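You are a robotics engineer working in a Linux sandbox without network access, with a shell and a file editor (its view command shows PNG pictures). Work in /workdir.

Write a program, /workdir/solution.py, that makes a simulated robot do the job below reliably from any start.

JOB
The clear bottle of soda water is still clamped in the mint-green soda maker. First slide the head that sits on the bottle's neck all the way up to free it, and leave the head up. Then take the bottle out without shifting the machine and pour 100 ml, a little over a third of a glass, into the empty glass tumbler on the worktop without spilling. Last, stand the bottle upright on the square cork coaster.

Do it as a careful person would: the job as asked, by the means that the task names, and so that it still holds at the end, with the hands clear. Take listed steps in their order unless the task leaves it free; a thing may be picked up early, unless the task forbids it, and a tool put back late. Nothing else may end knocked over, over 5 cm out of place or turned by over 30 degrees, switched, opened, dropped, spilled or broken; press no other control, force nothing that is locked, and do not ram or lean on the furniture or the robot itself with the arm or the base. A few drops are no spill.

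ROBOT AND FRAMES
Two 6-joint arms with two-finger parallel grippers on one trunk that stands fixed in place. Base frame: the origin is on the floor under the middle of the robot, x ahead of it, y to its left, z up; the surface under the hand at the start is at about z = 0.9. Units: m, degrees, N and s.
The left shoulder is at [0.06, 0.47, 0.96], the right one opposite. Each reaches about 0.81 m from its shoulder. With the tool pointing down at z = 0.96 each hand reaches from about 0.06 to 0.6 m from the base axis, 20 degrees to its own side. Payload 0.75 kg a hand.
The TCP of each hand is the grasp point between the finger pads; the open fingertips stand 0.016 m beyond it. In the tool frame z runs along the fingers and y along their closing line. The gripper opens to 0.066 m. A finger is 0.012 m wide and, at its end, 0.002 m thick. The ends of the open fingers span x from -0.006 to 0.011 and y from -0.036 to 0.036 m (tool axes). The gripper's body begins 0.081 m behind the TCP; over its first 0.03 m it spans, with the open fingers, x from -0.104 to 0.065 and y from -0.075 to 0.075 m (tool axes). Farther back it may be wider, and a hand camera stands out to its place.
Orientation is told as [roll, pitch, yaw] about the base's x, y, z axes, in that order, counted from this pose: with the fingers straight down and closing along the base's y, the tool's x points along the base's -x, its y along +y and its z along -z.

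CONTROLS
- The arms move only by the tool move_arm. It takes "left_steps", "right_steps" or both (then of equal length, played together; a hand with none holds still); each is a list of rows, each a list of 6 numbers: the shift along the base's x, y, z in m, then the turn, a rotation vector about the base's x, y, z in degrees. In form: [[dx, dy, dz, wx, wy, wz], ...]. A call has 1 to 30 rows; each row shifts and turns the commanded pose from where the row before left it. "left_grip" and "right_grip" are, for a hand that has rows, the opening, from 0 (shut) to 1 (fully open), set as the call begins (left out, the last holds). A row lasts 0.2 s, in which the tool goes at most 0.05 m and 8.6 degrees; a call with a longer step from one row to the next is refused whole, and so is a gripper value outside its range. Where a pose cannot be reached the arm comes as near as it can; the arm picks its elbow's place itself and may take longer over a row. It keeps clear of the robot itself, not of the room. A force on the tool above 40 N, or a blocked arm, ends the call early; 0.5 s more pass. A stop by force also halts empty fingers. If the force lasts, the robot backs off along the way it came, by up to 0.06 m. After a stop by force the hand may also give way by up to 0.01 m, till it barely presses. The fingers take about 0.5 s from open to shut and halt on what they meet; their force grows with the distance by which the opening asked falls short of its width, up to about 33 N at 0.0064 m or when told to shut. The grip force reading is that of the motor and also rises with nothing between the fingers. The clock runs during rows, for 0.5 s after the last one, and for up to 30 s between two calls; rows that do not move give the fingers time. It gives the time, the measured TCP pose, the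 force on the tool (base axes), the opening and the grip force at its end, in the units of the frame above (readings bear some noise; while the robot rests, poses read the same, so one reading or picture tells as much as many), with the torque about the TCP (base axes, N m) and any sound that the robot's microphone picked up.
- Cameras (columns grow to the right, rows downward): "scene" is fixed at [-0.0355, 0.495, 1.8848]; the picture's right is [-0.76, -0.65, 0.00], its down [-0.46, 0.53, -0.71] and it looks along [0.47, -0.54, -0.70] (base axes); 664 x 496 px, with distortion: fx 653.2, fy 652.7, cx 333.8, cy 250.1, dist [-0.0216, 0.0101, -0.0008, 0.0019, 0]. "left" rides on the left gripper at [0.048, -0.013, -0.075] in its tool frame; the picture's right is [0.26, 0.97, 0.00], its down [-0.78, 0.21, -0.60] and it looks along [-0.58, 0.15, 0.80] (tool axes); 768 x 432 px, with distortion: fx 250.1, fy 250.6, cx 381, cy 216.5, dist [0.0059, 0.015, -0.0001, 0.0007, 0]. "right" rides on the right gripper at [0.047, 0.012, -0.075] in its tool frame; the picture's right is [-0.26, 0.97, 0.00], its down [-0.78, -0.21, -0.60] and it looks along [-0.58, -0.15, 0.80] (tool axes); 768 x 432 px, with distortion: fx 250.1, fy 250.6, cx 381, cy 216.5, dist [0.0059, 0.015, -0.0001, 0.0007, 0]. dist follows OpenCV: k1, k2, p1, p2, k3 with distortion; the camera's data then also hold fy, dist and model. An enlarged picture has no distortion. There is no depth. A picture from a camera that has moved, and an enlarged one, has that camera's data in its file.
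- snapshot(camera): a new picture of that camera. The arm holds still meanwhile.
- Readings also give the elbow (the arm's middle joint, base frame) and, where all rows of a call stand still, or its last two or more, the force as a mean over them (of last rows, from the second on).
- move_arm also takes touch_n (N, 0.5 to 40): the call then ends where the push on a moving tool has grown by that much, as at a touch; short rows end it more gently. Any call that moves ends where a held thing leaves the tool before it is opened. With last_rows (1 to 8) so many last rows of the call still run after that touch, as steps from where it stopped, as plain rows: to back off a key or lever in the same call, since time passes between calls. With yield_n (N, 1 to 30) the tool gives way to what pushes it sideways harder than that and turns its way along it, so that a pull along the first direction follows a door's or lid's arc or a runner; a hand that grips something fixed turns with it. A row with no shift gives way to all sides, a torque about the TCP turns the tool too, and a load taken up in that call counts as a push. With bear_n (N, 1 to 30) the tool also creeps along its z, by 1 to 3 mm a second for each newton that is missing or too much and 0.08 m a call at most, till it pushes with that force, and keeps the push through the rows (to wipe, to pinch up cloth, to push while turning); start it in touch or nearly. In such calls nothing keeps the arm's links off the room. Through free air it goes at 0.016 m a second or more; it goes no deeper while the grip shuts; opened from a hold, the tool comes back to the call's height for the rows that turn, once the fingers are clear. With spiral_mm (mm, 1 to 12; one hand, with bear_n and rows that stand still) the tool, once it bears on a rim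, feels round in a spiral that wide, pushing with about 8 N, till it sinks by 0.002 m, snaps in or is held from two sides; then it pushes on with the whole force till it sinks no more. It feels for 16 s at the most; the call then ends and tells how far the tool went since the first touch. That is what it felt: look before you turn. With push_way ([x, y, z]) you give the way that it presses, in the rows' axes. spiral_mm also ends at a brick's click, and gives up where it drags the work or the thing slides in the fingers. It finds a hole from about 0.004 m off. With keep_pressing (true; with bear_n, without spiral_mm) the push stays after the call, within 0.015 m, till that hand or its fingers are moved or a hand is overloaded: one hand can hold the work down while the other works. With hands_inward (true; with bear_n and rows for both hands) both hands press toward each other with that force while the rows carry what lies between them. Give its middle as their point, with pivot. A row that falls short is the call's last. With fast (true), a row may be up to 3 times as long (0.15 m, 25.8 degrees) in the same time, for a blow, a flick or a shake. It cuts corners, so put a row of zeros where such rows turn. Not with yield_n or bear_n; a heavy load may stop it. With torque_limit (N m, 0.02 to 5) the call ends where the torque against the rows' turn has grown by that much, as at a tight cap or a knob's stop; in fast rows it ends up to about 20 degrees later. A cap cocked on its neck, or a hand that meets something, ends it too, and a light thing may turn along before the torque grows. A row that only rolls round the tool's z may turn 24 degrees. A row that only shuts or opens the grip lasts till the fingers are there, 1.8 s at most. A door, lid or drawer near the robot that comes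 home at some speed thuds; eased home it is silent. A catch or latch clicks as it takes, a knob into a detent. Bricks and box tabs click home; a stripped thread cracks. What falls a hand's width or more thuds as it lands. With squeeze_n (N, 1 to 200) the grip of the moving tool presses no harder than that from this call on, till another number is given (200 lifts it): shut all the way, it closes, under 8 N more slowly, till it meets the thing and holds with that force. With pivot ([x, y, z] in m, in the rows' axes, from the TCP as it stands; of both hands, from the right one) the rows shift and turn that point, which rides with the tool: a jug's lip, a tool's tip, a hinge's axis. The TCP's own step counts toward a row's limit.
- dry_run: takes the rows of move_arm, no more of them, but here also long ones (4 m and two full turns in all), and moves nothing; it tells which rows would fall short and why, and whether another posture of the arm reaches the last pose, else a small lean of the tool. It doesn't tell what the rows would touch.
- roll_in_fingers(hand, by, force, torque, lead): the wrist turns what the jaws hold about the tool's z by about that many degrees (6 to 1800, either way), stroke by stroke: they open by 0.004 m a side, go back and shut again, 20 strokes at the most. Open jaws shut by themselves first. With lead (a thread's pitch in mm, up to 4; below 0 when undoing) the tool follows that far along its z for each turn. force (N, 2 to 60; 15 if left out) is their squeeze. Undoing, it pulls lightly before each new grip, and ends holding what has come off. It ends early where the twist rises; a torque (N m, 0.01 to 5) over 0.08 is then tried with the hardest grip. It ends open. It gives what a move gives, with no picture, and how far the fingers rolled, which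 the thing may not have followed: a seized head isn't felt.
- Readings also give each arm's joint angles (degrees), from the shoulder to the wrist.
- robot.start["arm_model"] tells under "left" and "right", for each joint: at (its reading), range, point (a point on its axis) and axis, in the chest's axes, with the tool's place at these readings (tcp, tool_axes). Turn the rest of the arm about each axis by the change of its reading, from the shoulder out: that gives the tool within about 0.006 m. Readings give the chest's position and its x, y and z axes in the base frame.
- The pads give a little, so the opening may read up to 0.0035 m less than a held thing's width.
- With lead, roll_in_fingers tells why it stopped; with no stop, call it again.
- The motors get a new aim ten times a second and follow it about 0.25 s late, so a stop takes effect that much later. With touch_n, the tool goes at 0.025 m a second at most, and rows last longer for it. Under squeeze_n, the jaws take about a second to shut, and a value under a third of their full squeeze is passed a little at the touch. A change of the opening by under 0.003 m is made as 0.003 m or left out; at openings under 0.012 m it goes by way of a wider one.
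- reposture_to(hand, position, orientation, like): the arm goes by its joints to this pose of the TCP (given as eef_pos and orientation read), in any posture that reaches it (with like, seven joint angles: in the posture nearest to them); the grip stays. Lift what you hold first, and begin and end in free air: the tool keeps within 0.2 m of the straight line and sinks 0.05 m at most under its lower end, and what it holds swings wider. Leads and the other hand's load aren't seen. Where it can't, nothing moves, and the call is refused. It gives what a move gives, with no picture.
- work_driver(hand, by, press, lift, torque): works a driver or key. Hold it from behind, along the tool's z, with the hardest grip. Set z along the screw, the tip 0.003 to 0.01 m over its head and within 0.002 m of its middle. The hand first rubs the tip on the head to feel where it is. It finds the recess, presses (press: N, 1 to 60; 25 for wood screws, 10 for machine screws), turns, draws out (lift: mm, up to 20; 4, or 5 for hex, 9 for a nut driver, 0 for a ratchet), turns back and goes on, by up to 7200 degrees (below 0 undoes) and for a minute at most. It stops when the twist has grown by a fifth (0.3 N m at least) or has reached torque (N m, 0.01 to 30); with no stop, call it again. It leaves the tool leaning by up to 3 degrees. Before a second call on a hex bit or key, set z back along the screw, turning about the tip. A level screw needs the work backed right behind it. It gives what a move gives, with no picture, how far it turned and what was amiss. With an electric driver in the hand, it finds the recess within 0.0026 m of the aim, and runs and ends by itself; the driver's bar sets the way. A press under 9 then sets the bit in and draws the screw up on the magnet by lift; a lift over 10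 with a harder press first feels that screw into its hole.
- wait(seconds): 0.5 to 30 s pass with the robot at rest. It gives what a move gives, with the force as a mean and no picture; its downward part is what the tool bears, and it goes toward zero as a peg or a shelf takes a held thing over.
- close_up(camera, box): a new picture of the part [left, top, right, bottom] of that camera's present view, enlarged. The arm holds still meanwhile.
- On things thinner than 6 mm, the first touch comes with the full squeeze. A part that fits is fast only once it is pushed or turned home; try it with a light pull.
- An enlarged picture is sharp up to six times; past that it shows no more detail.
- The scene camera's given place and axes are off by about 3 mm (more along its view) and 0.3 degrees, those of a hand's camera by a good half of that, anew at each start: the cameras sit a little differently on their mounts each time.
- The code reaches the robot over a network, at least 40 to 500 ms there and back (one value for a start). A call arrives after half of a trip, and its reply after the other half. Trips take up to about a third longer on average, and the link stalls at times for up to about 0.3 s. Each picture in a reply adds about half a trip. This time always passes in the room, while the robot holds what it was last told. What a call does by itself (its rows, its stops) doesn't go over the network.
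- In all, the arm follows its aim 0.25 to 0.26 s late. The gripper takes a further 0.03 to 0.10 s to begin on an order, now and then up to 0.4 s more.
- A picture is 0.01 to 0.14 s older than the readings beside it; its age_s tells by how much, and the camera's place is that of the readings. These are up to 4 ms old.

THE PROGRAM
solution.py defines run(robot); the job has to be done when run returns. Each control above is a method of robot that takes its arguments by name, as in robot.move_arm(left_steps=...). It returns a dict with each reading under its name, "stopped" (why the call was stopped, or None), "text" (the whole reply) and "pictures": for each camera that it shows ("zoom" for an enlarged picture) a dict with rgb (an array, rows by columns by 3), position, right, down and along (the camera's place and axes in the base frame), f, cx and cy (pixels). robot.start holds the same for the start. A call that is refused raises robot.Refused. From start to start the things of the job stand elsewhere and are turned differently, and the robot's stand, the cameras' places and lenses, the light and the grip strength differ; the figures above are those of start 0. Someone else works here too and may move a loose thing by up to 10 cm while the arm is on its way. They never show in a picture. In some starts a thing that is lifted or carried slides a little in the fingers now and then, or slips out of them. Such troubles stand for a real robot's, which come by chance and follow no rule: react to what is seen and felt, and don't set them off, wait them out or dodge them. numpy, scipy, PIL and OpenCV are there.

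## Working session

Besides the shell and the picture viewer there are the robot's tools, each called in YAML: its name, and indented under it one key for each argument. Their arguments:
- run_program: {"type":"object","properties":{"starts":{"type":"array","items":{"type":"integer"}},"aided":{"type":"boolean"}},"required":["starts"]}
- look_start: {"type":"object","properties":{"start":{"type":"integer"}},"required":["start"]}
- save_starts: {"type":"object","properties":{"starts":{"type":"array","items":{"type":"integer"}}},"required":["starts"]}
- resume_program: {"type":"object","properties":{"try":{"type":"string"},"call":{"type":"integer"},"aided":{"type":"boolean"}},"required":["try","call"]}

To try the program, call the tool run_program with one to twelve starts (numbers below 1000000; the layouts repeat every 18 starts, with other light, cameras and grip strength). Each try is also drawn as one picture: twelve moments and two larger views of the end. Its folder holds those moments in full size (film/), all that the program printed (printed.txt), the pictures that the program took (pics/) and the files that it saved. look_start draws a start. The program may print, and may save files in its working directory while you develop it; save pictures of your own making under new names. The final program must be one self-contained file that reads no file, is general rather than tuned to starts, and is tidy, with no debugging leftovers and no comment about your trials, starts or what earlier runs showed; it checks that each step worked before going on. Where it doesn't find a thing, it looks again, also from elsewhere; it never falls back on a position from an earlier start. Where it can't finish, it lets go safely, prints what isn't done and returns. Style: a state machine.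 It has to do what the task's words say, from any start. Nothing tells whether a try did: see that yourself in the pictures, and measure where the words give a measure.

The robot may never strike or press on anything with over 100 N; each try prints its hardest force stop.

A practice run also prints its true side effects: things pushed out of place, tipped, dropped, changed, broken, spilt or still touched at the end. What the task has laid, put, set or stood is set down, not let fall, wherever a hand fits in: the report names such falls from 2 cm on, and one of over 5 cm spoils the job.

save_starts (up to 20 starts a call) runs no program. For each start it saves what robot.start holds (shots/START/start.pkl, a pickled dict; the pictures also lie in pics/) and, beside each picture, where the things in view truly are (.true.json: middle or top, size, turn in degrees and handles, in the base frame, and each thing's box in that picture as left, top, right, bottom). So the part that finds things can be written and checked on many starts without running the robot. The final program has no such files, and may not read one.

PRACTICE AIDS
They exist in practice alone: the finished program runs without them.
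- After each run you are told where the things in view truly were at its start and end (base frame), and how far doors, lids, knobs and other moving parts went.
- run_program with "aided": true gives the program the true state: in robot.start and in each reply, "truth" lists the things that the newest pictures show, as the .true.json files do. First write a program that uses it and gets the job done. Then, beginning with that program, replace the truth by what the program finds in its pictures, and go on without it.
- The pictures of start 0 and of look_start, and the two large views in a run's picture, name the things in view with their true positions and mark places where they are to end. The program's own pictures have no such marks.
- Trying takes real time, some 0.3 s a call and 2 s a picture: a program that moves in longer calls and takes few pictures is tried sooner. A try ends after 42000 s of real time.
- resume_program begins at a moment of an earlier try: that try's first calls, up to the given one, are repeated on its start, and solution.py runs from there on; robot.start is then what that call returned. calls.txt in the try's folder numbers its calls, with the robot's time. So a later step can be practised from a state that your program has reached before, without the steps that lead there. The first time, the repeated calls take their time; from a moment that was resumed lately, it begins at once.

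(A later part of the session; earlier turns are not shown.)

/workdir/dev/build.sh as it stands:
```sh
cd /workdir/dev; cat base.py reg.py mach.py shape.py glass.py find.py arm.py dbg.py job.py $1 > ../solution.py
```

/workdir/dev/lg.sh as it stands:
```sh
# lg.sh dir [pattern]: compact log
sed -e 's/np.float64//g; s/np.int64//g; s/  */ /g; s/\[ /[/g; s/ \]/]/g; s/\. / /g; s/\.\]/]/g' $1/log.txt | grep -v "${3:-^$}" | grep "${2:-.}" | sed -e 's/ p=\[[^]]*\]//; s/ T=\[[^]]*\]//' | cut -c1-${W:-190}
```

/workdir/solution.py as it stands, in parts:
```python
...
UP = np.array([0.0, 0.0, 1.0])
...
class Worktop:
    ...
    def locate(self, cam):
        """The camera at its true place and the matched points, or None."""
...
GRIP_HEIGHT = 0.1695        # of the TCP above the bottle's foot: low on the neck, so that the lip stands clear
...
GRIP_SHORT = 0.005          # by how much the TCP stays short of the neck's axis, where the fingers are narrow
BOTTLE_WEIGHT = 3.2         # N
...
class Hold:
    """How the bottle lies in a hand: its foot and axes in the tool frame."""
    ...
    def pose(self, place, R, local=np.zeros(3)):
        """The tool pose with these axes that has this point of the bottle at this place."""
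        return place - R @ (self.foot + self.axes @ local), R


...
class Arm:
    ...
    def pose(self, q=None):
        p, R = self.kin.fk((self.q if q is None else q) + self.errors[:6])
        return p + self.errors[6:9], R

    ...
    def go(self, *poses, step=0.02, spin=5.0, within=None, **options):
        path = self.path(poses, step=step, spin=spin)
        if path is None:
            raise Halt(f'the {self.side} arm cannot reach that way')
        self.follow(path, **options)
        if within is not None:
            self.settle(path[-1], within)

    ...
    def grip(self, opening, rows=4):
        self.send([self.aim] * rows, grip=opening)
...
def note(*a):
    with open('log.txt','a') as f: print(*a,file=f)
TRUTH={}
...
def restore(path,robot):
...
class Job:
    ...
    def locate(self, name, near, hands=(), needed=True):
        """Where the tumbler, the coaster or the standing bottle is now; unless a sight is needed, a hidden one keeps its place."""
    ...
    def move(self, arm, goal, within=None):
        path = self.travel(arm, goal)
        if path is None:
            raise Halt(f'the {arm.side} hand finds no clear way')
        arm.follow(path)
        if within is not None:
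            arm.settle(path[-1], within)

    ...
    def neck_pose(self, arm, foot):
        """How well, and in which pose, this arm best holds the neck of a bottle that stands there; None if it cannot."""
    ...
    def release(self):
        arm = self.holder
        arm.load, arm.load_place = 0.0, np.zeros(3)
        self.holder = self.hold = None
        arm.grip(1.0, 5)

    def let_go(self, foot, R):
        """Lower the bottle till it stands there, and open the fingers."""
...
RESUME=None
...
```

run_program:
  starts: [11,14,17,28,5,15,0,1,7,8,10,16]
  aided: true

```text
start 11: the program ran to its end; ended at 280 s after 145 calls; force stops 0; side effects: none; picture: runs/028_start11/film.png
truly, at the start (base frame, m): soda maker head middle [0.561, 0.25, 1.139], slid to 0.055 (shut 0.0, open 0.055); soda bottle middle [0.561, 0.265, 1.01], turned 90.0 degrees; tumbler middle [0.394, 0.063, 0.95], turned -126.0 degrees; cork coaster middle [0.467, -0.153, 0.902], turned 156.0 degrees; kitchen scale middle [0.51, 0.41, 0.909], turned -90.0 degrees; sandwich press switch middle [0.579, -0.66, 0.928], turned to -7.0 degrees (shut -7.0, open 7.0); soda gas button middle [0.561, 0.15, 1.234], slid to -0.0 (shut 0.0, open 0.003); soda maker middle [0.561, 0.215, 1.065], turned -180.0 degrees; sandwich press plate middle [0.693, -0.55, 0.993], turned to -0.0 degrees (shut 0.0, open 100.0)
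truly, at the end (base frame, m): soda maker head middle [0.56, 0.253, 1.194], slid to 0.0 (shut 0.0, open 0.055); soda bottle middle [0.464, -0.142, 0.999], turned 67.0 degrees; tumbler middle [0.394, 0.063, 0.95], turned -126.0 degrees; cork coaster middle [0.467, -0.153, 0.902], turned 156.0 degrees; soda gas button middle [0.562, 0.153, 1.234], slid to -0.0 (shut 0.0, open 0.003); soda maker middle [0.56, 0.218, 1.065], turned -179.0 degrees; kitchen scale middle [0.51, 0.412, 0.909], turned -89.0 degrees; slow cooker heat dial middle [0.593, -0.1, 0.952], turned to 210.0 degrees (shut 210.0, open 0.0)
truly, parts that move: soda maker head slides from 0 (shut) to 55 (open) mm: 55 at the start, -0 to 55 on the way, 0 at the end; sandwich press switch turns from -7 (shut) to 7 (open) degrees: -7 at the start, -7 to -7 on the way, -7 at the end; soda gas button slides from 0 (shut) to 3 (open) mm: -0 at the start, -0 to -0 on the way, -0 at the end; sandwich press plate turns from 0 (shut) to 100 (open) degrees: -0 at the start, -0 to -0 on the way, -0 at the end; slow cooker heat dial turns from 210 (shut) to 0 (open) degrees: 210 at the start, 210 to 210 on the way, 210 at the end; kitchen scale tare button slides from 0 (shut) to 2 (open) mm: -0 at the start, -0 to -0 on the way, -0 at the end; napkin drawer slides from 0 (shut) to 350 (open) mm: 0 at the start, 0 to 0 on the way, 0 at the end; whisk drawer slides from 0 (shut) to 350 (open) mm: 0 at the start, 0 to 0 on the way, 0 at the end
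Done, with 103 ml in the tumbler.

start 14: the program ran to its end; ended at 303 s after 140 calls; force stops 0; side effects: none; picture: runs/028_start14/film.png
truly, at the start (base frame, m): soda maker head middle [0.561, 0.2, 1.139], slid to 0.055 (shut 0.0, open 0.055); soda bottle middle [0.561, 0.215, 1.01], turned 90.0 degrees; tumbler middle [0.412, 0.068, 0.95], turned 95.0 degrees; cork coaster middle [0.451, -0.21, 0.902], turned 139.0 degrees; kitchen scale tare button middle [0.424, 0.305, 0.919], slid to -0.0 (shut 0.0, open 0.002); kitchen scale middle [0.51, 0.36, 0.909], turned -90.0 degrees; stand mixer beater middle [0.6, 0.75, 1.031], turned to 0.0 degrees (shut 0.0, open 180.0); sandwich press switch middle [0.579, -0.71, 0.928], turned to -7.0 degrees (shut -7.0, open 7.0); mixer bowl middle [0.6, 0.732, 1.016], turned -90.0 degrees; sandwich press plate middle [0.693, -0.6, 0.993], turned to -0.0 degrees (shut 0.0, open 100.0)
truly, at the end (base frame, m): soda maker head middle [0.562, 0.201, 1.194], slid to 0.0 (shut 0.0, open 0.055); soda bottle middle [0.447, -0.199, 0.999], turned 58.0 degrees; tumbler middle [0.412, 0.068, 0.95], turned 95.0 degrees; cork coaster middle [0.451, -0.21, 0.902], turned 139.0 degrees; soda gas button middle [0.562, 0.101, 1.234], slid to -0.0 (shut 0.0, open 0.003); kitchen scale middle [0.51, 0.361, 0.909], turned -90.0 degrees; soda maker middle [0.562, 0.166, 1.065], turned -180.0 degrees; slow cooker heat dial middle [0.593, -0.15, 0.952], turned to 210.0 degrees (shut 210.0, open 0.0); slow cooker lid middle [0.723, -0.15, 1.105], turned -90.0 degrees
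truly, parts that move: soda maker head slides from 0 (shut) to 55 (open) mm: 55 at the start, -0 to 55 on the way, 0 at the end; kitchen scale tare button slides from 0 (shut) to 2 (open) mm: -0 at the start, -0 to -0 on the way, -0 at the end; stand mixer beater turns from 0 (shut) to 180 (open) degrees: 0 at the start, 0 to 0 on the way, 0 at the end; sandwich press switch turns from -7 (shut) to 7 (open) degrees: -7 at the start, -7 to -7 on the way, -7 at the end; sandwich press plate turns from 0 (shut) to 100 (open) degrees: -0 at the start, -0 to -0 on the way, -0 at the end; soda gas button slides from 0 (shut) to 3 (open) mm: -0 at the start, -0 to -0 on the way, -0 at the end; slow cooker heat dial turns from 210 (shut) to 0 (open) degrees: 210 at the start, 210 to 210 on the way, 210 at the end; napkin drawer slides from 0 (shut) to 350 (open) mm: 0 at the start, 0 to 0 on the way, 0 at the end
Done, with 95 ml in the tumbler.

start 17: the program ran to its end; ended at 546 s after 265 calls; force stops 0; side effects: none; picture: runs/028_start17/film.png
truly, at the start (base frame, m): soda maker head middle [0.511, 0.15, 1.139], slid to 0.055 (shut 0.0, open 0.055); soda bottle middle [0.511, 0.165, 1.01], turned 90.0 degrees; tumbler middle [0.444, -0.067, 0.95], turned -105.0 degrees; cork coaster middle [0.385, -0.319, 0.902], turned -139.0 degrees; kitchen scale tare button middle [0.374, 0.255, 0.919], slid to -0.0 (shut 0.0, open 0.002); kitchen scale middle [0.46, 0.31, 0.909], turned -90.0 degrees; stand mixer beater middle [0.55, 0.7, 1.031], turned to 0.0 degrees (shut 0.0, open 180.0); mixer bowl middle [0.55, 0.682, 1.016], turned -90.0 degrees; stand mixer head middle [0.631, 0.7, 1.186], turned to -0.0 degrees (shut 0.0, open 50.0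); slow cooker heat dial middle [0.543, -0.2, 0.952], turned to 210.0 degrees (shut 210.0, open 0.0); sandwich press plate middle [0.643, -0.65, 0.993], turned to -0.0 degrees (shut 0.0, open 100.0)
truly, at the end (base frame, m): soda maker head middle [0.511, 0.151, 1.194], slid to 0.0 (shut 0.0, open 0.055); soda bottle middle [0.484, 0.169, 1.02], turned 82.0 degrees; tumbler middle [0.444, -0.067, 0.95], turned -105.0 degrees; cork coaster middle [0.385, -0.319, 0.902], turned -139.0 degrees; kitchen scale tare button middle [0.374, 0.255, 0.919], slid to -0.0 (shut 0.0, open 0.002); kitchen scale middle [0.46, 0.31, 0.909], turned -90.0 degrees; slow cooker heat dial middle [0.543, -0.2, 0.952], turned to 210.0 degrees (shut 210.0, open 0.0); soda gas button middle [0.512, 0.051, 1.234], slid to -0.0 (shut 0.0, open 0.003); soda maker middle [0.511, 0.116, 1.065], turned -180.0 degrees; slow cooker lid middle [0.673, -0.2, 1.105], turned -90.0 degrees; slow cooker middle [0.673, -0.2, 0.99], turned -90.0 degrees
truly, parts that move: soda maker head slides from 0 (shut) to 55 (open) mm: 55 at the start, -0 to 55 on the way, 0 at the end; kitchen scale tare button slides from 0 (shut) to 2 (open) mm: -0 at the start, -0 to -0 on the way, -0 at the end; stand mixer beater turns from 0 (shut) to 180 (open) degrees: 0 at the start, 0 to 0 on the way, 0 at the end; stand mixer head turns from 0 (shut) to 50 (open) degrees: -0 at the start, -0 to -0 on the way, -0 at the end; slow cooker heat dial turns from 210 (shut) to 0 (open) degrees: 210 at the start, 210 to 210 on the way, 210 at the end; sandwich press plate turns from 0 (shut) to 100 (open) degrees: -0 at the start, -0 to -0 on the way, -0 at the end; soda gas button slides from 0 (shut) to 3 (open) mm: -0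 at the start, -0 to -0 on the way, -0 at the end; napkin drawer slides from 0 (shut) to 350 (open) mm: 0 at the start, 0 to 0 on the way, 0 at the end
take_out: the left arm was stopped: stopped in row 7 (left hand): the held thing left the tool; the commanded pose is now the measured one
pick_up: the bottle is not to be seen
pick_up: the bottle is not to be seen
pick_up: the bottle is not to be seen
pick_up: the bottle is not to be seen
pick_up: the bottle is not to be seen
pick_up: the bottle is not to be seen
pick_up: the bottle is not to be seen
pick_up: the bottle is not to be seen
Not done: the bottle is not out of the machine; the tumbler holds 0 ml instead of 100; the bottle was not seen standing on the coaster.

start 28: the program ran to its end; ended at 345 s after 154 calls; force stops 0; side effects: none; picture: runs/028_start28/film.png
truly, at the start (base frame, m): soda maker head middle [0.561, 0.25, 1.139], slid to 0.055 (shut 0.0, open 0.055); soda bottle middle [0.561, 0.265, 1.01], turned 90.0 degrees; tumbler middle [0.441, 0.06, 0.95], turned -120.0 degrees; cork coaster middle [0.484, -0.124, 0.902], turned 131.0 degrees; kitchen scale tare button middle [0.424, 0.355, 0.919], slid to -0.0 (shut 0.0, open 0.002); kitchen scale middle [0.51, 0.41, 0.909], turned -90.0 degrees; sandwich press switch middle [0.579, -0.66, 0.928], turned to -7.0 degrees (shut -7.0, open 7.0); soda gas button middle [0.561, 0.15, 1.234], slid to -0.0 (shut 0.0, open 0.003); soda maker middle [0.561, 0.215, 1.065], turned -180.0 degrees; sandwich press plate middle [0.693, -0.55, 0.993], turned to -0.0 degrees (shut 0.0, open 100.0)
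truly, at the end (base frame, m): soda maker head middle [0.561, 0.251, 1.194], slid to 0.0001 (shut 0.0, open 0.055); soda bottle middle [0.482, -0.116, 0.999], turned 55.0 degrees; tumbler middle [0.441, 0.06, 0.95], turned -120.0 degrees; cork coaster middle [0.484, -0.124, 0.902], turned 131.0 degrees; kitchen scale tare button middle [0.424, 0.355, 0.919], slid to -0.0 (shut 0.0, open 0.002); soda gas button middle [0.562, 0.15, 1.234], slid to -0.0 (shut 0.0, open 0.003); soda maker middle [0.561, 0.215, 1.065], turned -180.0 degrees; kitchen scale middle [0.51, 0.41, 0.909], turned -90.0 degrees; slow cooker heat dial middle [0.593, -0.1, 0.952], turned to 210.0 degrees (shut 210.0, open 0.0)
truly, parts that move: soda maker head slides from 0 (shut) to 55 (open) mm: 55 at the start, -0 to 55 on the way, 0.1 at the end; kitchen scale tare button slides from 0 (shut) to 2 (open) mm: -0 at the start, -0 to -0 on the way, -0 at the end; sandwich press switch turns from -7 (shut) to 7 (open) degrees: -7 at the start, -7 to -7 on the way, -7 at the end; soda gas button slides from 0 (shut) to 3 (open) mm: -0 at the start, -0 to -0 on the way, -0 at the end; sandwich press plate turns from 0 (shut) to 100 (open) degrees: -0 at the start, -0 to -0 on the way, -0 at the end; slow cooker heat dial turns from 210 (shut) to 0 (open) degrees: 210 at the start, 210 to 210 on the way, 210 at the end; napkin drawer slides from 0 (shut) to 350 (open) mm: 0 at the start, 0 to 0 on the way, 0 at the end
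Done, with 98 ml in the tumbler.

start 5: the program ran to its end; ended at 329 s after 158 calls; force stops 0; side effects: none; picture: runs/028_start5/film.png
truly, at the start (base frame, m): soda maker head middle [0.511, 0.15, 1.139], slid to 0.055 (shut 0.0, open 0.055); soda bottle middle [0.511, 0.165, 1.01], turned 90.0 degrees; tumbler middle [0.38, 0.014, 0.95], turned 108.0 degrees; cork coaster middle [0.355, -0.21, 0.902], turned 174.0 degrees; kitchen scale tare button middle [0.374, 0.255, 0.919], slid to -0.0 (shut 0.0, open 0.002); kitchen scale middle [0.46, 0.31, 0.909], turned -90.0 degrees; stand mixer beater middle [0.55, 0.7, 1.031], turned to 0.0 degrees (shut 0.0, open 180.0); mixer bowl middle [0.55, 0.682, 1.016], turned -90.0 degrees; stand mixer head middle [0.631, 0.7, 1.186], turned to -0.0 degrees (shut 0.0, open 50.0); slow cooker heat dial middle [0.543, -0.2, 0.952], turned to 210.0 degrees (shut 210.0, open 0.0); sandwich press plate middle [0.643, -0.65, 0.993], turned to -0.0 degrees (shut 0.0, open 100.0); sandwich press switch middle [0.529, -0.76, 0.928], turned to -7.0 degrees (shut -7.0, open 7.0)
truly, at the end (base frame, m): soda maker head middle [0.511, 0.151, 1.194], slid to 0.0001 (shut 0.0, open 0.055); soda bottle middle [0.36, -0.203, 0.999], turned 72.0 degrees; tumbler middle [0.38, 0.014, 0.95], turned 108.0 degrees; cork coaster middle [0.355, -0.21, 0.902], turned 174.0 degrees; kitchen scale tare button middle [0.374, 0.255, 0.919], slid to -0.0 (shut 0.0, open 0.002); kitchen scale middle [0.46, 0.311, 0.909], turned -90.0 degrees; soda gas button middle [0.512, 0.051, 1.234], slid to -0.0 (shut 0.0, open 0.003); slow cooker heat dial middle [0.543, -0.2, 0.952], turned to 210.0 degrees (shut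 210.0, open 0.0); soda maker middle [0.511, 0.116, 1.065], turned -179.0 degrees; slow cooker lid middle [0.673, -0.2, 1.105], turned -90.0 degrees; slow cooker middle [0.673, -0.2, 0.99], turned -90.0 degrees
truly, parts that move: soda maker head slides from 0 (shut) to 55 (open) mm: 55 at the start, -0 to 55 on the way, 0.1 at the end; kitchen scale tare button slides from 0 (shut) to 2 (open) mm: -0 at the start, -0 to -0 on the way, -0 at the end; stand mixer beater turns from 0 (shut) to 180 (open) degrees: 0 at the start, 0 to 0 on the way, 0 at the end; stand mixer head turns from 0 (shut) to 50 (open) degrees: -0 at the start, -0 to -0 on the way, -0 at the end; slow cooker heat dial turns from 210 (shut) to 0 (open) degrees: 210 at the start, 210 to 210 on the way, 210 at the end; sandwich press plate turns from 0 (shut) to 100 (open) degrees: -0 at the start, -0 to -0 on the way, -0 at the end; sandwich press switch turns from -7 (shut) to 7 (open) degrees: -7 at the start, -7 to -7 on the way, -7 at the end; soda gas button slides from 0 (shut) to 3 (open) mm: -0 at the start, -0 to -0 on the way, -0 at the end
take_out: the left arm was stopped: stopped in row 1 (left hand): the held thing left the tool; the commanded pose is now the measured one
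Done, with 99 ml in the tumbler.

start 15: the program ran to its end; ended at 262 s after 145 calls; force stops 0; side effects: none; picture: runs/028_start15/film.png
truly, at the start (base frame, m): soda maker head middle [0.561, 0.15, 1.139], slid to 0.055 (shut 0.0, open 0.055); soda bottle middle [0.561, 0.165, 1.01], turned 90.0 degrees; tumbler middle [0.401, -0.006, 0.95], turned 135.0 degrees; cork coaster middle [0.407, -0.194, 0.902], turned 84.0 degrees; kitchen scale tare button middle [0.424, 0.255, 0.919], slid to -0.0 (shut 0.0, open 0.002); kitchen scale middle [0.51, 0.31, 0.909], turned -90.0 degrees; stand mixer beater middle [0.6, 0.7, 1.031], turned to 0.0 degrees (shut 0.0, open 180.0); mixer bowl middle [0.6, 0.682, 1.016], turned -90.0 degrees; stand mixer head middle [0.681, 0.7, 1.186], turned to -0.0 degrees (shut 0.0, open 50.0); slow cooker heat dial middle [0.593, -0.2, 0.952], turned to 210.0 degrees (shut 210.0, open 0.0)
truly, at the end (base frame, m): soda maker head middle [0.562, 0.151, 1.194], slid to 0.0 (shut 0.0, open 0.055); soda bottle middle [0.413, -0.194, 0.999], turned 70.0 degrees; tumbler middle [0.401, -0.006, 0.95], turned 135.0 degrees; cork coaster middle [0.407, -0.194, 0.902], turned 84.0 degrees; kitchen scale tare button middle [0.424, 0.256, 0.919], slid to -0.0 (shut 0.0, open 0.002); kitchen scale middle [0.51, 0.311, 0.909], turned -90.0 degrees; soda gas button middle [0.562, 0.051, 1.234], slid to -0.0 (shut 0.0, open 0.003); slow cooker heat dial middle [0.593, -0.2, 0.952], turned to 210.0 degrees (shut 210.0, open 0.0); soda maker middle [0.562, 0.116, 1.065], turned -180.0 degrees; slow cooker lid middle [0.723, -0.2, 1.105], turned -90.0 degrees
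truly, parts that move: soda maker head slides from 0 (shut) to 55 (open) mm: 55 at the start, -0 to 55 on the way, 0 at the end; kitchen scale tare button slides from 0 (shut) to 2 (open) mm: -0 at the start, -0 to -0 on the way, -0 at the end; stand mixer beater turns from 0 (shut) to 180 (open) degrees: 0 at the start, 0 to 0 on the way, 0 at the end; stand mixer head turns from 0 (shut) to 50 (open) degrees: -0 at the start, -0 to -0 on the way, -0 at the end; slow cooker heat dial turns from 210 (shut) to 0 (open) degrees: 210 at the start, 210 to 210 on the way, 210 at the end; soda gas button slides from 0 (shut) to 3 (open) mm: -0 at the start, -0 to -0 on the way, -0 at the end; napkin drawer slides from 0 (shut) to 350 (open) mm: 0 at the start, 0 to 0 on the way, 0 at the end
Done, with 94 ml in the tumbler.

start 0: the program ran to its end; ended at 302 s after 161 calls; force stops 0; side effects: none; picture: runs/028_start0/film.png
truly, at the start (base frame, m): soda maker head middle [0.511, 0.15, 1.139], slid to 0.055 (shut 0.0, open 0.055); soda bottle middle [0.511, 0.165, 1.01], turned 90.0 degrees; tumbler middle [0.472, -0.082, 0.95], turned -30.0 degrees; cork coaster middle [0.47, -0.357, 0.902], turned 23.0 degrees; kitchen scale tare button middle [0.374, 0.255, 0.919], slid to -0.0 (shut 0.0, open 0.002); kitchen scale middle [0.46, 0.31, 0.909], turned -90.0 degrees; stand mixer beater middle [0.55, 0.7, 1.031], turned to 0.0 degrees (shut 0.0, open 180.0); mixer bowl middle [0.55, 0.682, 1.016], turned -90.0 degrees; stand mixer head middle [0.631, 0.7, 1.186], turned to -0.0 degrees (shut 0.0, open 50.0); slow cooker heat dial middle [0.543, -0.2, 0.952], turned to 210.0 degrees (shut 210.0, open 0.0); sandwich press plate middle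 [0.643, -0.65, 0.993], turned to -0.0 degrees (shut 0.0, open 100.0); sandwich press switch middle [0.529, -0.76, 0.928], turned to -7.0 degrees (shut -7.0, open 7.0)
truly, at the end (base frame, m): soda maker head middle [0.511, 0.151, 1.194], slid to 0.0001 (shut 0.0, open 0.055); soda bottle middle [0.469, -0.359, 0.999], turned 13.0 degrees; tumbler middle [0.472, -0.082, 0.95], turned -30.0 degrees; cork coaster middle [0.47, -0.357, 0.902], turned 22.0 degrees; kitchen scale tare button middle [0.374, 0.255, 0.919], slid to -0.0 (shut 0.0, open 0.002); kitchen scale middle [0.46, 0.31, 0.909], turned -90.0 degrees; soda gas button middle [0.511, 0.05, 1.234], slid to -0.0 (shut 0.0, open 0.003); slow cooker heat dial middle [0.543, -0.2, 0.952], turned to 210.0 degrees (shut 210.0, open 0.0); soda maker middle [0.511, 0.115, 1.065], turned -180.0 degrees; slow cooker lid middle [0.673, -0.2, 1.105], turned -90.0 degrees; slow cooker middle [0.673, -0.2, 0.99], turned -90.0 degrees
truly, parts that move: soda maker head slides from 0 (shut) to 55 (open) mm: 55 at the start, -0 to 55 on the way, 0.1 at the end; kitchen scale tare button slides from 0 (shut) to 2 (open) mm: -0 at the start, -0 to -0 on the way, -0 at the end; stand mixer beater turns from 0 (shut) to 180 (open) degrees: 0 at the start, 0 to 0 on the way, 0 at the end; stand mixer head turns from 0 (shut) to 50 (open) degrees: -0 at the start, -0 to -0 on the way, -0 at the end; slow cooker heat dial turns from 210 (shut) to 0 (open) degrees: 210 at the start, 210 to 210 on the way, 210 at the end; sandwich press plate turns from 0 (shut) to 100 (open) degrees: -0 at the start, -0 to -0 on the way, -0 at the end; sandwich press switch turns from -7 (shut) to 7 (open) degrees: -7 at the start, -7 to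 -7 on the way, -7 at the end; soda gas button slides from 0 (shut) to 3 (open) mm: -0 at the start, -0 to -0 on the way, -0 at the end
aim: the right arm was stopped: stopped in row 11 (right hand): the held thing left the tool; the commanded pose is now the measured one
Done, with 93 ml in the tumbler.

start 1: the program ran to its end; ended at 269 s after 140 calls; force stops 0; side effects: none; picture: runs/028_start1/film.png
truly, at the start (base frame, m): soda maker head middle [0.511, 0.25, 1.139], slid to 0.055 (shut 0.0, open 0.055); soda bottle middle [0.511, 0.265, 1.01], turned 90.0 degrees; tumbler middle [0.343, 0.12, 0.95], turned -27.0 degrees; cork coaster middle [0.454, -0.231, 0.902], turned -60.0 degrees; kitchen scale tare button middle [0.374, 0.355, 0.919], slid to -0.0 (shut 0.0, open 0.002); kitchen scale middle [0.46, 0.41, 0.909], turned -90.0 degrees; sandwich press switch middle [0.529, -0.66, 0.928], turned to -7.0 degrees (shut -7.0, open 7.0); sandwich press plate middle [0.643, -0.55, 0.993], turned to -0.0 degrees (shut 0.0, open 100.0); soda gas button middle [0.511, 0.15, 1.234], slid to -0.0 (shut 0.0, open 0.003); soda maker middle [0.511, 0.215, 1.065], turned -180.0 degrees; sandwich press middle [0.666, -0.55, 0.934], turned -90.0 degrees; stand mixer beater middle [0.55, 0.8, 1.031], turned to 0.0 degrees (shut 0.0, open 180.0); mixer bowl middle [0.55, 0.782, 1.016], turned -90.0 degrees
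truly, at the end (base frame, m): soda maker head middle [0.51, 0.251, 1.194], slid to 0.0 (shut 0.0, open 0.055); soda bottle middle [0.454, -0.223, 0.999], turned 45.0 degrees; tumbler middle [0.343, 0.12, 0.95], turned -27.0 degrees; cork coaster middle [0.454, -0.231, 0.902], turned -60.0 degrees; soda gas button middle [0.511, 0.151, 1.234], slid to -0.0 (shut 0.0, open 0.003); kitchen scale tare button middle [0.374, 0.355, 0.919], slid to -0.0 (shut 0.0, open 0.002); soda maker middle [0.511, 0.216, 1.065], turned -179.0 degrees; kitchen scale middle [0.46, 0.411, 0.909], turned -90.0 degrees; slow cooker heat dial middle [0.543, -0.1, 0.952], turned to 210.0 degrees (shut 210.0, open 0.0); sandwich press plate middle [0.643, -0.55, 0.993], turned to -0.0 degrees (shut 0.0, open 100.0); slow cooker lid middle [0.673, -0.1, 1.105], turned -90.0 degrees
truly, parts that move: soda maker head slides from 0 (shut) to 55 (open) mm: 55 at the start, -0 to 55 on the way, 0 at the end; kitchen scale tare button slides from 0 (shut) to 2 (open) mm: -0 at the start, -0 to -0 on the way, -0 at the end; sandwich press switch turns from -7 (shut) to 7 (open) degrees: -7 at the start, -7 to -7 on the way, -7 at the end; sandwich press plate turns from 0 (shut) to 100 (open) degrees: -0 at the start, -0 to -0 on the way, -0 at the end; soda gas button slides from 0 (shut) to 3 (open) mm: -0 at the start, -0 to -0 on the way, -0 at the end; stand mixer beater turns from 0 (shut) to 180 (open) degrees: 0 at the start, 0 to 0 on the way, 0 at the end; slow cooker heat dial turns from 210 (shut) to 0 (open) degrees: 210 at the start, 210 to 210 on the way, 210 at the end; napkin drawer slides from 0 (shut) to 350 (open) mm: 0 at the start, 0 to 0 on the way, 0 at the end
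Done, with 97 ml in the tumbler.

start 7: the program ran to its end; ended at 326 s after 158 calls; force stops 0; side effects: none; picture: runs/028_start7/film.png
truly, at the start (base frame, m): soda maker head middle [0.561, 0.25, 1.139], slid to 0.055 (shut 0.0, open 0.055); soda bottle middle [0.561, 0.265, 1.01], turned 90.0 degrees; tumbler middle [0.517, -0.046, 0.95], turned -148.0 degrees; cork coaster middle [0.476, -0.201, 0.902], turned -36.0 degrees; kitchen scale middle [0.51, 0.41, 0.909], turned -90.0 degrees; sandwich press switch middle [0.579, -0.66, 0.928], turned to -7.0 degrees (shut -7.0, open 7.0); soda gas button middle [0.561, 0.15, 1.234], slid to -0.0 (shut 0.0, open 0.003); soda maker middle [0.561, 0.215, 1.065], turned -180.0 degrees; sandwich press plate middle [0.693, -0.55, 0.993], turned to -0.0 degrees (shut 0.0, open 100.0)
truly, at the end (base frame, m): soda maker head middle [0.559, 0.252, 1.194], slid to 0.0 (shut 0.0, open 0.055); soda bottle middle [0.473, -0.191, 0.999], turned 47.0 degrees; tumbler middle [0.517, -0.046, 0.95], turned -148.0 degrees; cork coaster middle [0.476, -0.201, 0.902], turned -36.0 degrees; soda gas button middle [0.563, 0.152, 1.234], slid to -0.0 (shut 0.0, open 0.003); soda maker middle [0.56, 0.217, 1.065], turned -178.0 degrees; kitchen scale middle [0.51, 0.412, 0.909], turned -89.0 degrees; slow cooker heat dial middle [0.593, -0.1, 0.952], turned to 210.0 degrees (shut 210.0, open 0.0)
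truly, parts that move: soda maker head slides from 0 (shut) to 55 (open) mm: 55 at the start, -0 to 55 on the way, 0 at the end; sandwich press switch turns from -7 (shut) to 7 (open) degrees: -7 at the start, -7 to -7 on the way, -7 at the end; soda gas button slides from 0 (shut) to 3 (open) mm: -0 at the start, -0 to -0 on the way, -0 at the end; sandwich press plate turns from 0 (shut) to 100 (open) degrees: -0 at the start, -0 to -0 on the way, -0 at the end; slow cooker heat dial turns from 210 (shut) to 0 (open) degrees: 210 at the start, 210 to 210 on the way, 210 at the end; kitchen scale tare button slides from 0 (shut) to 2 (open) mm: -0 at the start, -0 to -0 on the way, -0 at the end; napkin drawer slides from 0 (shut) to 350 (open) mm: 0 at the start, 0 to 0 on the way, 0 at the end; slow cooker wall switch turns from 0 (shut) to 18 (open) degrees: 18 at the start, 18 to 18 on the way, 18 at the end
take_out: the left arm was stopped: stopped in row 8 (left hand): the held thing left the tool; the commanded pose is now the measured one
Done, with 95 ml in the tumbler.

start 8: the program ran to its end; ended at 259 s after 137 calls; force stops 0; side effects: none; picture: runs/028_start8/film.png
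truly, at the start (base frame, m): soda maker head middle [0.561, 0.15, 1.139], slid to 0.055 (shut 0.0, open 0.055); soda bottle middle [0.561, 0.165, 1.01], turned 90.0 degrees; tumbler middle [0.421, -0.05, 0.95], turned 54.0 degrees; cork coaster middle [0.425, -0.249, 0.902], turned 143.0 degrees; kitchen scale tare button middle [0.424, 0.255, 0.919], slid to -0.0 (shut 0.0, open 0.002); kitchen scale middle [0.51, 0.31, 0.909], turned -90.0 degrees; stand mixer beater middle [0.6, 0.7, 1.031], turned to 0.0 degrees (shut 0.0, open 180.0); mixer bowl middle [0.6, 0.682, 1.016], turned -90.0 degrees; stand mixer head middle [0.681, 0.7, 1.186], turned to -0.0 degrees (shut 0.0, open 50.0); slow cooker heat dial middle [0.593, -0.2, 0.952], turned to 210.0 degrees (shut 210.0, open 0.0)
truly, at the end (base frame, m): soda maker head middle [0.562, 0.152, 1.194], slid to 0.0 (shut 0.0, open 0.055); soda bottle middle [0.427, -0.243, 0.999], turned 64.0 degrees; tumbler middle [0.421, -0.05, 0.95], turned 54.0 degrees; cork coaster middle [0.425, -0.249, 0.902], turned 143.0 degrees; kitchen scale tare button middle [0.424, 0.256, 0.919], slid to -0.0 (shut 0.0, open 0.002); kitchen scale middle [0.51, 0.312, 0.909], turned -90.0 degrees; soda gas button middle [0.562, 0.052, 1.234], slid to -0.0 (shut 0.0, open 0.003); soda maker middle [0.562, 0.117, 1.065], turned -180.0 degrees; slow cooker heat dial middle [0.593, -0.2, 0.952], turned to 210.0 degrees (shut 210.0, open 0.0); slow cooker lid middle [0.723, -0.2, 1.105], turned -90.0 degrees
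truly, parts that move: soda maker head slides from 0 (shut) to 55 (open) mm: 55 at the start, -0 to 55 on the way, 0 at the end; kitchen scale tare button slides from 0 (shut) to 2 (open) mm: -0 at the start, -0 to -0 on the way, -0 at the end; stand mixer beater turns from 0 (shut) to 180 (open) degrees: 0 at the start, 0 to 0 on the way, 0 at the end; stand mixer head turns from 0 (shut) to 50 (open) degrees: -0 at the start, -0 to -0 on the way, -0 at the end; slow cooker heat dial turns from 210 (shut) to 0 (open) degrees: 210 at the start, 210 to 210 on the way, 210 at the end; soda gas button slides from 0 (shut) to 3 (open) mm: -0 at the start, -0 to -0 on the way, -0 at the end; napkin drawer slides from 0 (shut) to 350 (open) mm: 0 at the start, 0 to 0 on the way, 0 at the end
Done, with 94 ml in the tumbler.

start 10: the program ran to its end; ended at 300 s after 138 calls; force stops 0; side effects: none; picture: runs/028_start10/film.png
truly, at the start (base frame, m): soda maker head middle [0.561, 0.25, 1.139], slid to 0.055 (shut 0.0, open 0.055); soda bottle middle [0.561, 0.265, 1.01], turned 90.0 degrees; tumbler middle [0.441, 0.06, 0.95], turned -120.0 degrees; cork coaster middle [0.484, -0.124, 0.902], turned 131.0 degrees; kitchen scale tare button middle [0.424, 0.355, 0.919], slid to -0.0 (shut 0.0, open 0.002); kitchen scale middle [0.51, 0.41, 0.909], turned -90.0 degrees; sandwich press switch middle [0.579, -0.66, 0.928], turned to -7.0 degrees (shut -7.0, open 7.0); soda gas button middle [0.561, 0.15, 1.234], slid to -0.0 (shut 0.0, open 0.003); soda maker middle [0.561, 0.215, 1.065], turned -180.0 degrees; sandwich press plate middle [0.693, -0.55, 0.993], turned to -0.0 degrees (shut 0.0, open 100.0)
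truly, at the end (base frame, m): soda maker head middle [0.561, 0.251, 1.194], slid to 0.0 (shut 0.0, open 0.055); soda bottle middle [0.482, -0.119, 0.999], turned 57.0 degrees; tumbler middle [0.441, 0.06, 0.95], turned -120.0 degrees; cork coaster middle [0.484, -0.124, 0.902], turned 131.0 degrees; kitchen scale tare button middle [0.424, 0.355, 0.919], slid to -0.0 (shut 0.0, open 0.002); soda gas button middle [0.562, 0.151, 1.234], slid to -0.0 (shut 0.0, open 0.003); soda maker middle [0.561, 0.216, 1.065], turned -179.0 degrees; kitchen scale middle [0.51, 0.411, 0.909], turned -90.0 degrees; slow cooker heat dial middle [0.593, -0.1, 0.952], turned to 210.0 degrees (shut 210.0, open 0.0)
truly, parts that move: soda maker head slides from 0 (shut) to 55 (open) mm: 55 at the start, -0 to 55 on the way, 0 at the end; kitchen scale tare button slides from 0 (shut) to 2 (open) mm: -0 at the start, -0 to -0 on the way, -0 at the end; sandwich press switch turns from -7 (shut) to 7 (open) degrees: -7 at the start, -7 to -7 on the way, -7 at the end; soda gas button slides from 0 (shut) to 3 (open) mm: -0 at the start, -0 to -0 on the way, -0 at the end; sandwich press plate turns from 0 (shut) to 100 (open) degrees: -0 at the start, -0 to -0 on the way, -0 at the end; slow cooker heat dial turns from 210 (shut) to 0 (open) degrees: 210 at the start, 210 to 210 on the way, 210 at the end; napkin drawer slides from 0 (shut) to 350 (open) mm: 0 at the start, 0 to 0 on the way, 0 at the end; whisk drawer slides from 0 (shut) to 350 (open) mm: 0 at the start, 0 to 0 on the way, 0 at the end
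Done, with 100 ml in the tumbler.

start 16: the program ran to its end; ended at 280 s after 160 calls; force stops 0; side effects: none; picture: runs/028_start16/film.png
truly, at the start (base frame, m): soda maker head middle [0.561, 0.15, 1.139], slid to 0.055 (shut 0.0, open 0.055); soda bottle middle [0.561, 0.165, 1.01], turned 90.0 degrees; tumbler middle [0.443, 0.007, 0.95], turned -106.0 degrees; cork coaster middle [0.513, -0.292, 0.902], turned -167.0 degrees; kitchen scale tare button middle [0.424, 0.255, 0.919], slid to -0.0 (shut 0.0, open 0.002); kitchen scale middle [0.51, 0.31, 0.909], turned -90.0 degrees; stand mixer beater middle [0.6, 0.7, 1.031], turned to 0.0 degrees (shut 0.0, open 180.0); mixer bowl middle [0.6, 0.682, 1.016], turned -90.0 degrees; stand mixer head middle [0.681, 0.7, 1.186], turned to -0.0 degrees (shut 0.0, open 50.0)
truly, at the end (base frame, m): soda maker head middle [0.562, 0.151, 1.194], slid to 0.0 (shut 0.0, open 0.055); soda bottle middle [0.513, -0.289, 0.999], turned 54.0 degrees; tumbler middle [0.443, 0.007, 0.95], turned -106.0 degrees; cork coaster middle [0.513, -0.292, 0.902], turned -167.0 degrees; kitchen scale tare button middle [0.424, 0.256, 0.919], slid to -0.0 (shut 0.0, open 0.002); kitchen scale middle [0.51, 0.311, 0.909], turned -90.0 degrees; soda gas button middle [0.562, 0.051, 1.234], slid to -0.0 (shut 0.0, open 0.003); slow cooker heat dial middle [0.593, -0.2, 0.952], turned to 210.0 degrees (shut 210.0, open 0.0); soda maker middle [0.562, 0.116, 1.065], turned -180.0 degrees; slow cooker lid middle [0.723, -0.2, 1.105], turned -90.0 degrees
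truly, parts that move: soda maker head slides from 0 (shut) to 55 (open) mm: 55 at the start, -0 to 55 on the way, 0 at the end; kitchen scale tare button slides from 0 (shut) to 2 (open) mm: -0 at the start, -0 to -0 on the way, -0 at the end; stand mixer beater turns from 0 (shut) to 180 (open) degrees: 0 at the start, 0 to 0 on the way, 0 at the end; stand mixer head turns from 0 (shut) to 50 (open) degrees: -0 at the start, -0 to -0 on the way, -0 at the end; soda gas button slides from 0 (shut) to 3 (open) mm: -0 at the start, -0 to -0 on the way, -0 at the end; slow cooker heat dial turns from 210 (shut) to 0 (open) degrees: 210 at the start, 210 to 210 on the way, 210 at the end; napkin drawer slides from 0 (shut) to 350 (open) mm: 0 at the start, 0 to 0 on the way, 0 at the end; sandwich press plate turns from 0 (shut) to 100 (open) degrees: -0 at the start, -0 to -0 on the way, -0 at the end
Done, with 93 ml in the tumbler.
```

```bash
cd /workdir; for s in 17 5 7 0; do echo "--- $s"; W=200 sh dev/lg.sh runs/028_start$s | sed 's/head=[^B]*//; s/ rot=\[[^]]*\]//' | grep -B7 -A14 '!!' | head -24 | cut -c1-140; done
```

```text
--- 17
== take_out call 46 wall 216
machine [0.5108 0.1626 0.3149 0.055] [109 145 46]
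at neck: t=128.3 err=[0.2 1.1 0.2] q=[46 10 112 -134 44 -41] gap=0.066 F=[7 -9 -6] B=[0.511, 0.166, 1.01] tilt=0
shut: t=130.4 err=[-0 2.1 1.3] q=[45 10 112 -134 43 -42] gap=0.0344 F=[9 -9 -1] B=[0.511, 0.167, 1.011] tilt=0
lift: t=132.7 q=[45 8 110 -130 40 -46] gap=0.0307 F=[3 -2 -14] B=[0.513, 0.167, 1.029] tilt=1
slide [11.9 1.4 3.6] 0.39 [18.2 1.9 0.5] 0.0344 0.0307 0.0063
lift more: t=134.5 q=[45 7 110 -129 40 -47] gap=0.0307 F=[2 -2 -13] B=[0.512, 0.166, 1.034] tilt=1
!! take_out the left arm was stopped: stopped in row 7 (left hand): the held thing left the tool; the commanded pose is now the measured one
L: t=137.2 q=[51 -2 121 -126 46 -48] gap=0.0 F=[-1 2 -2] B=[0.484, 0.169, 1.02] tilt=0
R: t=110.8 q=[58 -36 117 127 -69 63] gap=0.0656 F=[8 7 6] B=[0.511, 0.166, 1.01] tilt=0
== recover call 64 wall 280
travel left 0 0 0.02 128
== pick_up call 70 wall 297
locate bottle 1 [0.373 0.2114 0.9] 0.1 [-78.3 35.8 0]
locate bottle 3 [0.4347 0.1836 0.9] 0.1 [-16.6 8 0]
locate tumbler 1 [0.4443 -0.0703 0.9] 1.17 [-0.6 0.6 0]
travel right 0 0 0.02 63
locate bottle 2 [0.3889 0.2527 0.9] 0.3 [-62.4 77.1 0]
travel right 0 0 0.02 63
locate bottle 3 [0.3872 0.2516 0.9] 0.24 [-64.1 76 0]
!! pick_up the bottle is not to be seen
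L: t=179.3 q=[67 -45 127 -54 56 -122] gap=0.066 F=[5 -7 8] B=[0.484, 0.169, 1.02] tilt=0
R: t=191.4 q=[58 -36 116 128 -70 62] gap=0.0656 F=[6 8 7] B=[0.484, 0.169, 1.02] tilt=0
== recover call 91 wall 382
--- 5
head_lift [0.5135 0.1659 1.0656 0.0543] [22 88 54] [((0.0543), (54)), ((0.0543), (54)), ((0.0543), (54)), ((0.0543), (54)), ((0.0543), (54))
== take_out call 50 wall 245
machine [0.5148 0.1656 0.7355 0.055] [117 103 24]
at neck: t=137.4 err=[0.8 0.2 -0.4] q=[44 11 110 -132 46 -39] gap=0.0661 F=[-1 -1 -11] B=[0.511, 0.166, 1.01] tilt=0
shut: t=139.8 err=[1 0.4 0.3] q=[44 11 110 -132 46 -39] gap=0.0335 F=[3 -4 -3] B=[0.51, 0.165, 1.011] tilt=0
lift: t=142.3 q=[44 8 108 -129 44 -43] gap=0.031 F=[0 -0 -10] B=[0.513, 0.165, 1.01] tilt=0
slide [5.8 2.7 -0.7] 0.17 [19.2 0.6 -0.9] 0.0335 0.031 0.0038
!! take_out the left arm was stopped: stopped in row 1 (left hand): the held thing left the tool; the commanded pose is now the measured one
L: t=144.7 q=[44 8 108 -129 44 -43] gap=0.0 F=[-0 1 -1] B=[0.513, 0.165, 1.01] tilt=0
R: t=122.9 q=[57 -36 116 127 -67 66] gap=0.0661 F=[8 6 6] B=[0.511, 0.166, 1.01] tilt=0
== recover call 63 wall 299
travel left 0 0 0.02 121
== take_out call 69 wall 318
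machine [0.5148 0.1655 0.7327 0.055] [117 99 23]
at neck: t=175.4 err=[-0.8 0.7 0.3] q=[44 11 110 -132 46 -39] gap=0.0661 F=[12 -10 -5] B=[0.513, 0.165, 1.01] tilt=0
shut: t=177.7 err=[-1.7 0.5 0] q=[44 10 111 -132 46 -38] gap=0.0335 F=[10 -10 -1] B=[0.513, 0.164, 1.011] tilt=0
lift: t=180.1 q=[44 8 109 -129 43 -42] gap=0.0335 F=[1 -1 -13] B=[0.512, 0.162, 1.033] tilt=0
out: t=183.8 q=[60 -10 131 -117 57 -49] gap=0.0335 F=[11 -12 -5] B=[0.381, 0.195, 1.034] tilt=1
== park call 83 wall 363
locate tumbler 1 [0.3852 0.0151 0.9] 0.85 [0 0.4 0]
locate coaster 1 [0.361 -0.2049 0.905] 0.92 [0.9 1.3 0]
park [0.3702 0.1287 0.9]
--- 7
Roff: t=113.2 q=[52 46 22 -2 10 170] gap=0.0 F=[8 16 1] B=[0.559, 0.267, 1.01] tilt=0
Rback: t=130.8 q=[52 21 71 -5 -9 172] gap=0.0 F=[-0 3 6] B=[0.559, 0.267, 1.01] tilt=0
head_lift [0.5626 0.2686 2.3541 0.0576] [11 100 66] [((0.0), (0)), ((0.0551), (43)), ((0.0576), (66)), ((0.0576), (66)), ((0.0577), (66))]
== take_out call 57 wall 269
machine [0.5644 0.2685 1.8639 0.055] [128 122 36]
at neck: t=153.4 err=[0.3 -0.5 0.7] q=[33 9 114 -132 43 -44] gap=0.066 F=[12 -8 -1] B=[0.559, 0.267, 1.01] tilt=0
shut: t=155.6 err=[-0.2 0.7 0.4] q=[33 9 114 -132 43 -44] gap=0.036 F=[11 -7 -1] B=[0.559, 0.266, 1.011] tilt=0
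!! take_out the left arm was stopped: stopped in row 8 (left hand): the held thing left the tool; the commanded pose is now the measured one
L: t=158.7 q=[33 6 112 -129 40 -48] gap=0.0 F=[4 -2 3] B=[0.556, 0.269, 1.01] tilt=0
R: t=140.1 q=[56 -36 117 127 -65 65] gap=0.0655 F=[6 8 7] B=[0.559, 0.267, 1.01] tilt=0
== recover call 68 wall 332
travel left 0 0 0.02 124
== take_out call 74 wall 352
machine [0.5642 0.2687 1.8552 0.055] [130 123 36]
at neck: t=184.4 err=[0.5 0.8 -0.7] q=[33 9 114 -132 43 -43] gap=0.0657 F=[-11 8 1] B=[0.556, 0.269, 1.01] tilt=0
shut: t=186.5 err=[1.6 1.4 0.7] q=[33 9 113 -131 43 -43] gap=0.0371 F=[-9 6 0] B=[0.557, 0.268, 1.011] tilt=0
lift: t=188.8 q=[33 6 111 -127 41 -48] gap=0.0371 F=[1 -2 -14] B=[0.558, 0.268, 1.043] tilt=1
out: t=192.4 q=[48 -14 133 -115 52 -57] gap=0.0371 F=[13 -10 -6] B=[0.424, 0.28, 1.047] tilt=1
== park call 85 wall 390
locate tumbler 1 [0.5238 -0.0452 0.9] 1.06 [-0.5 -0 0]
locate coaster 1 [0.4825 -0.1989 0.905] 0.93 [0.6 0.8 0]
park [0.4277 0.0041 0.9]
--- 0
shut: t=160.1 err=[1.4 -1.2 2.4] q=[69 15 108 62 -56 134] gap=0.0333 F=[5 13 -1] B=[0.384, -0.019, 0.995] tilt=0
lift: t=162.4 q=[69 13 106 65 -54 131] gap=0.0333 F=[-1 2 -14] B=[0.385, -0.018, 1.016] tilt=1
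== aim call 75 wall 380
locate tumbler 1 [0.4722 -0.0847 0.9] 0.23 [0 0 0]
locate tumbler 3 [0.4739 -0.0875 0.9] 0.47 [1.6 -2.8 0]
azimuths [(0.025, 0), (0.024, -10), (0.023, -20)]
travel right 0 0.06 0.02 107
!! aim the right arm was stopped: stopped in row 11 (right hand): the held thing left the tool; the commanded pose is now the measured one
L: t=168.5 q=[68 -44 127 -57 56 -119] gap=0.066 F=[4 -8 9] B=[0.385, -0.018, 1.019] tilt=1
R: t=173.9 q=[69 3 119 74 -68 129] gap=0.0 F=[1 -1 1] B=[0.374, -0.102, 1.0] tilt=22
== recover call 82 wall 413
travel right 0 0 0.02 116
== pick_up call 88 wall 439
locate bottle 1 [0.3591 -0.0717 0.9] 1.04 [-22.4 54.4 0]
locate tumbler 1 [0.4724 -0.0851 0.9] 1.01 [-0.6 1 0]
travel right 0 0 0.02 116
locate bottle 2 [0.3591 -0.0717 0.9] 1.01 [0 0 0]
at neck: t=198.8 err=[-0.1 0.2 -1.1] q=[71 7 120 63 -60 137] gap=0.0658 F=[-6 -14 -1] B=[0.359, -0.069, 0.994] tilt=0
shut: t=200.8 err=[1.5 1.1 -0.8] q=[71 7 120 62 -60 138] gap=0.0367 F=[-4 -12 1] B=[0.359, -0.068, 0.995] tilt=0
at neck: t=205.3 err=[-0.2 -0.3 -0.9] q=[71 6 120 63 -59 137] gap=0.0658 F=[-5 -8 -0] B=[0.359, -0.069, 0.994] tilt=0
shut: t=207.4 err=[0.4 0 -1.4] q=[71 7 120 63 -59 137] gap=0.0362 F=[-3 -8 1] B=[0.36, -0.069, 0.995] tilt=0
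at neck: t=210.9 err=[0.2 0.9 -0] q=[71 7 120 63 -59 137] gap=0.066 F=[-2 -8 0] B=[0.359, -0.069, 0.994] tilt=0
```

```bash
cd /workdir; ls runs/028_start{0,5,7}/state_*pick_up* runs/027_start17/state_*pick_up*; cat > dev/e7.py <<'E'
import glob
def run(robot):
    T={t['name']:t for t in robot.start['truth']}
    job,state=restore(RESUME,robot); arm=job.right
    def truth():
        job.robot.snapshot(camera='scene'); return np.array(TRUTH['soda bottle']['centre'])
    off=job.bottle-np.r_[truth()[:2],0.9]
    _,(p,R)=job.neck_pose(arm,job.bottle)
    job.move(arm,(p+0.05*UP-0.05*R[:,2],R),within=0.003)
    job.bottle=job.locate('bottle',job.bottle,[arm]); off=job.bottle-np.r_[truth()[:2],0.9]; home=job.bottle.copy()
    for i in range(20):
        dz=(0,0.0065)[i%2]
        b=truth()
        if TRUTH['soda bottle']['tilt']>3: break
        foot=np.r_[b[:2],0.9]+off
        p=foot+(GRIP_HEIGHT+dz)*UP-GRIP_SHORT*R[:,2]
        try:
            arm.go((p,R),step=0.01,within=0.002); arm.grip(0.0,6); g0=arm.gap
            job.holder,job.hold=arm,Hold(arm.pose(),foot,arm.gap)
            arm.load,arm.load_place=BOTTLE_WEIGHT,job.hold.foot+job.hold.axes@(0.05*UP)
            r0=arm.pose()[0][2]-0.994
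            arm.go(job.hold.pose(foot+0.02*UP,R),step=0.005); g1=arm.gap; s1=arm.pose()[0][2]-truth()[2]-r0
            arm.go(job.hold.pose(home+0.02*UP+[0.04,0,0],R),job.hold.pose(home+0.02*UP,R),step=0.01); s2=arm.pose()[0][2]-truth()[2]-r0
            note('cycle',i,'cone' if dz==0 else 'neck','gap %.1f %.1f %.1f slid %.1f %.1f'%(g0*1e3,g1*1e3,arm.gap*1e3,s1*1e3,s2*1e3),'tilt',TRUTH['soda bottle']['tilt'],'force',arm.reply['right_gripper_force'])
            job.hold.foot=job.hold.foot-s2*job.hold.axes[:,2]
            job.let_go(home,R)
        except Halt as e:
            note('cycle',i,'cone' if dz==0 else 'neck','gap %.1f'%(g0*1e3),str(e)[:90]); job.release()
E
(echo "RESUME='/workdir/$(ls runs/027_start17/state_*pick_up* | head -1)'"; cat dev/e7.py) > dev/e7b.py; sh dev/build.sh e7b.py; grep -n "^RESUME" solution.py
```

```text
runs/027_start17/state_297_pick_up.pkl
runs/028_start0/state_62_pick_up.pkl
runs/028_start0/state_88_pick_up.pkl
runs/028_start5/state_92_pick_up.pkl
runs/028_start7/state_95_pick_up.pkl
1561:RESUME='/workdir/runs/027_start17/state_297_pick_up.pkl'
```

```bash
cd /workdir; sed -i "/T={t\['name'\]:t for t in robot.start/d" dev/e7.py; (echo "RESUME='/workdir/runs/027_start17/state_297_pick_up.pkl'"; cat dev/e7.py) > dev/e7b.py; sh dev/build.sh e7b.py; python3 -c "import solution"
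```

```text
(no output)
```

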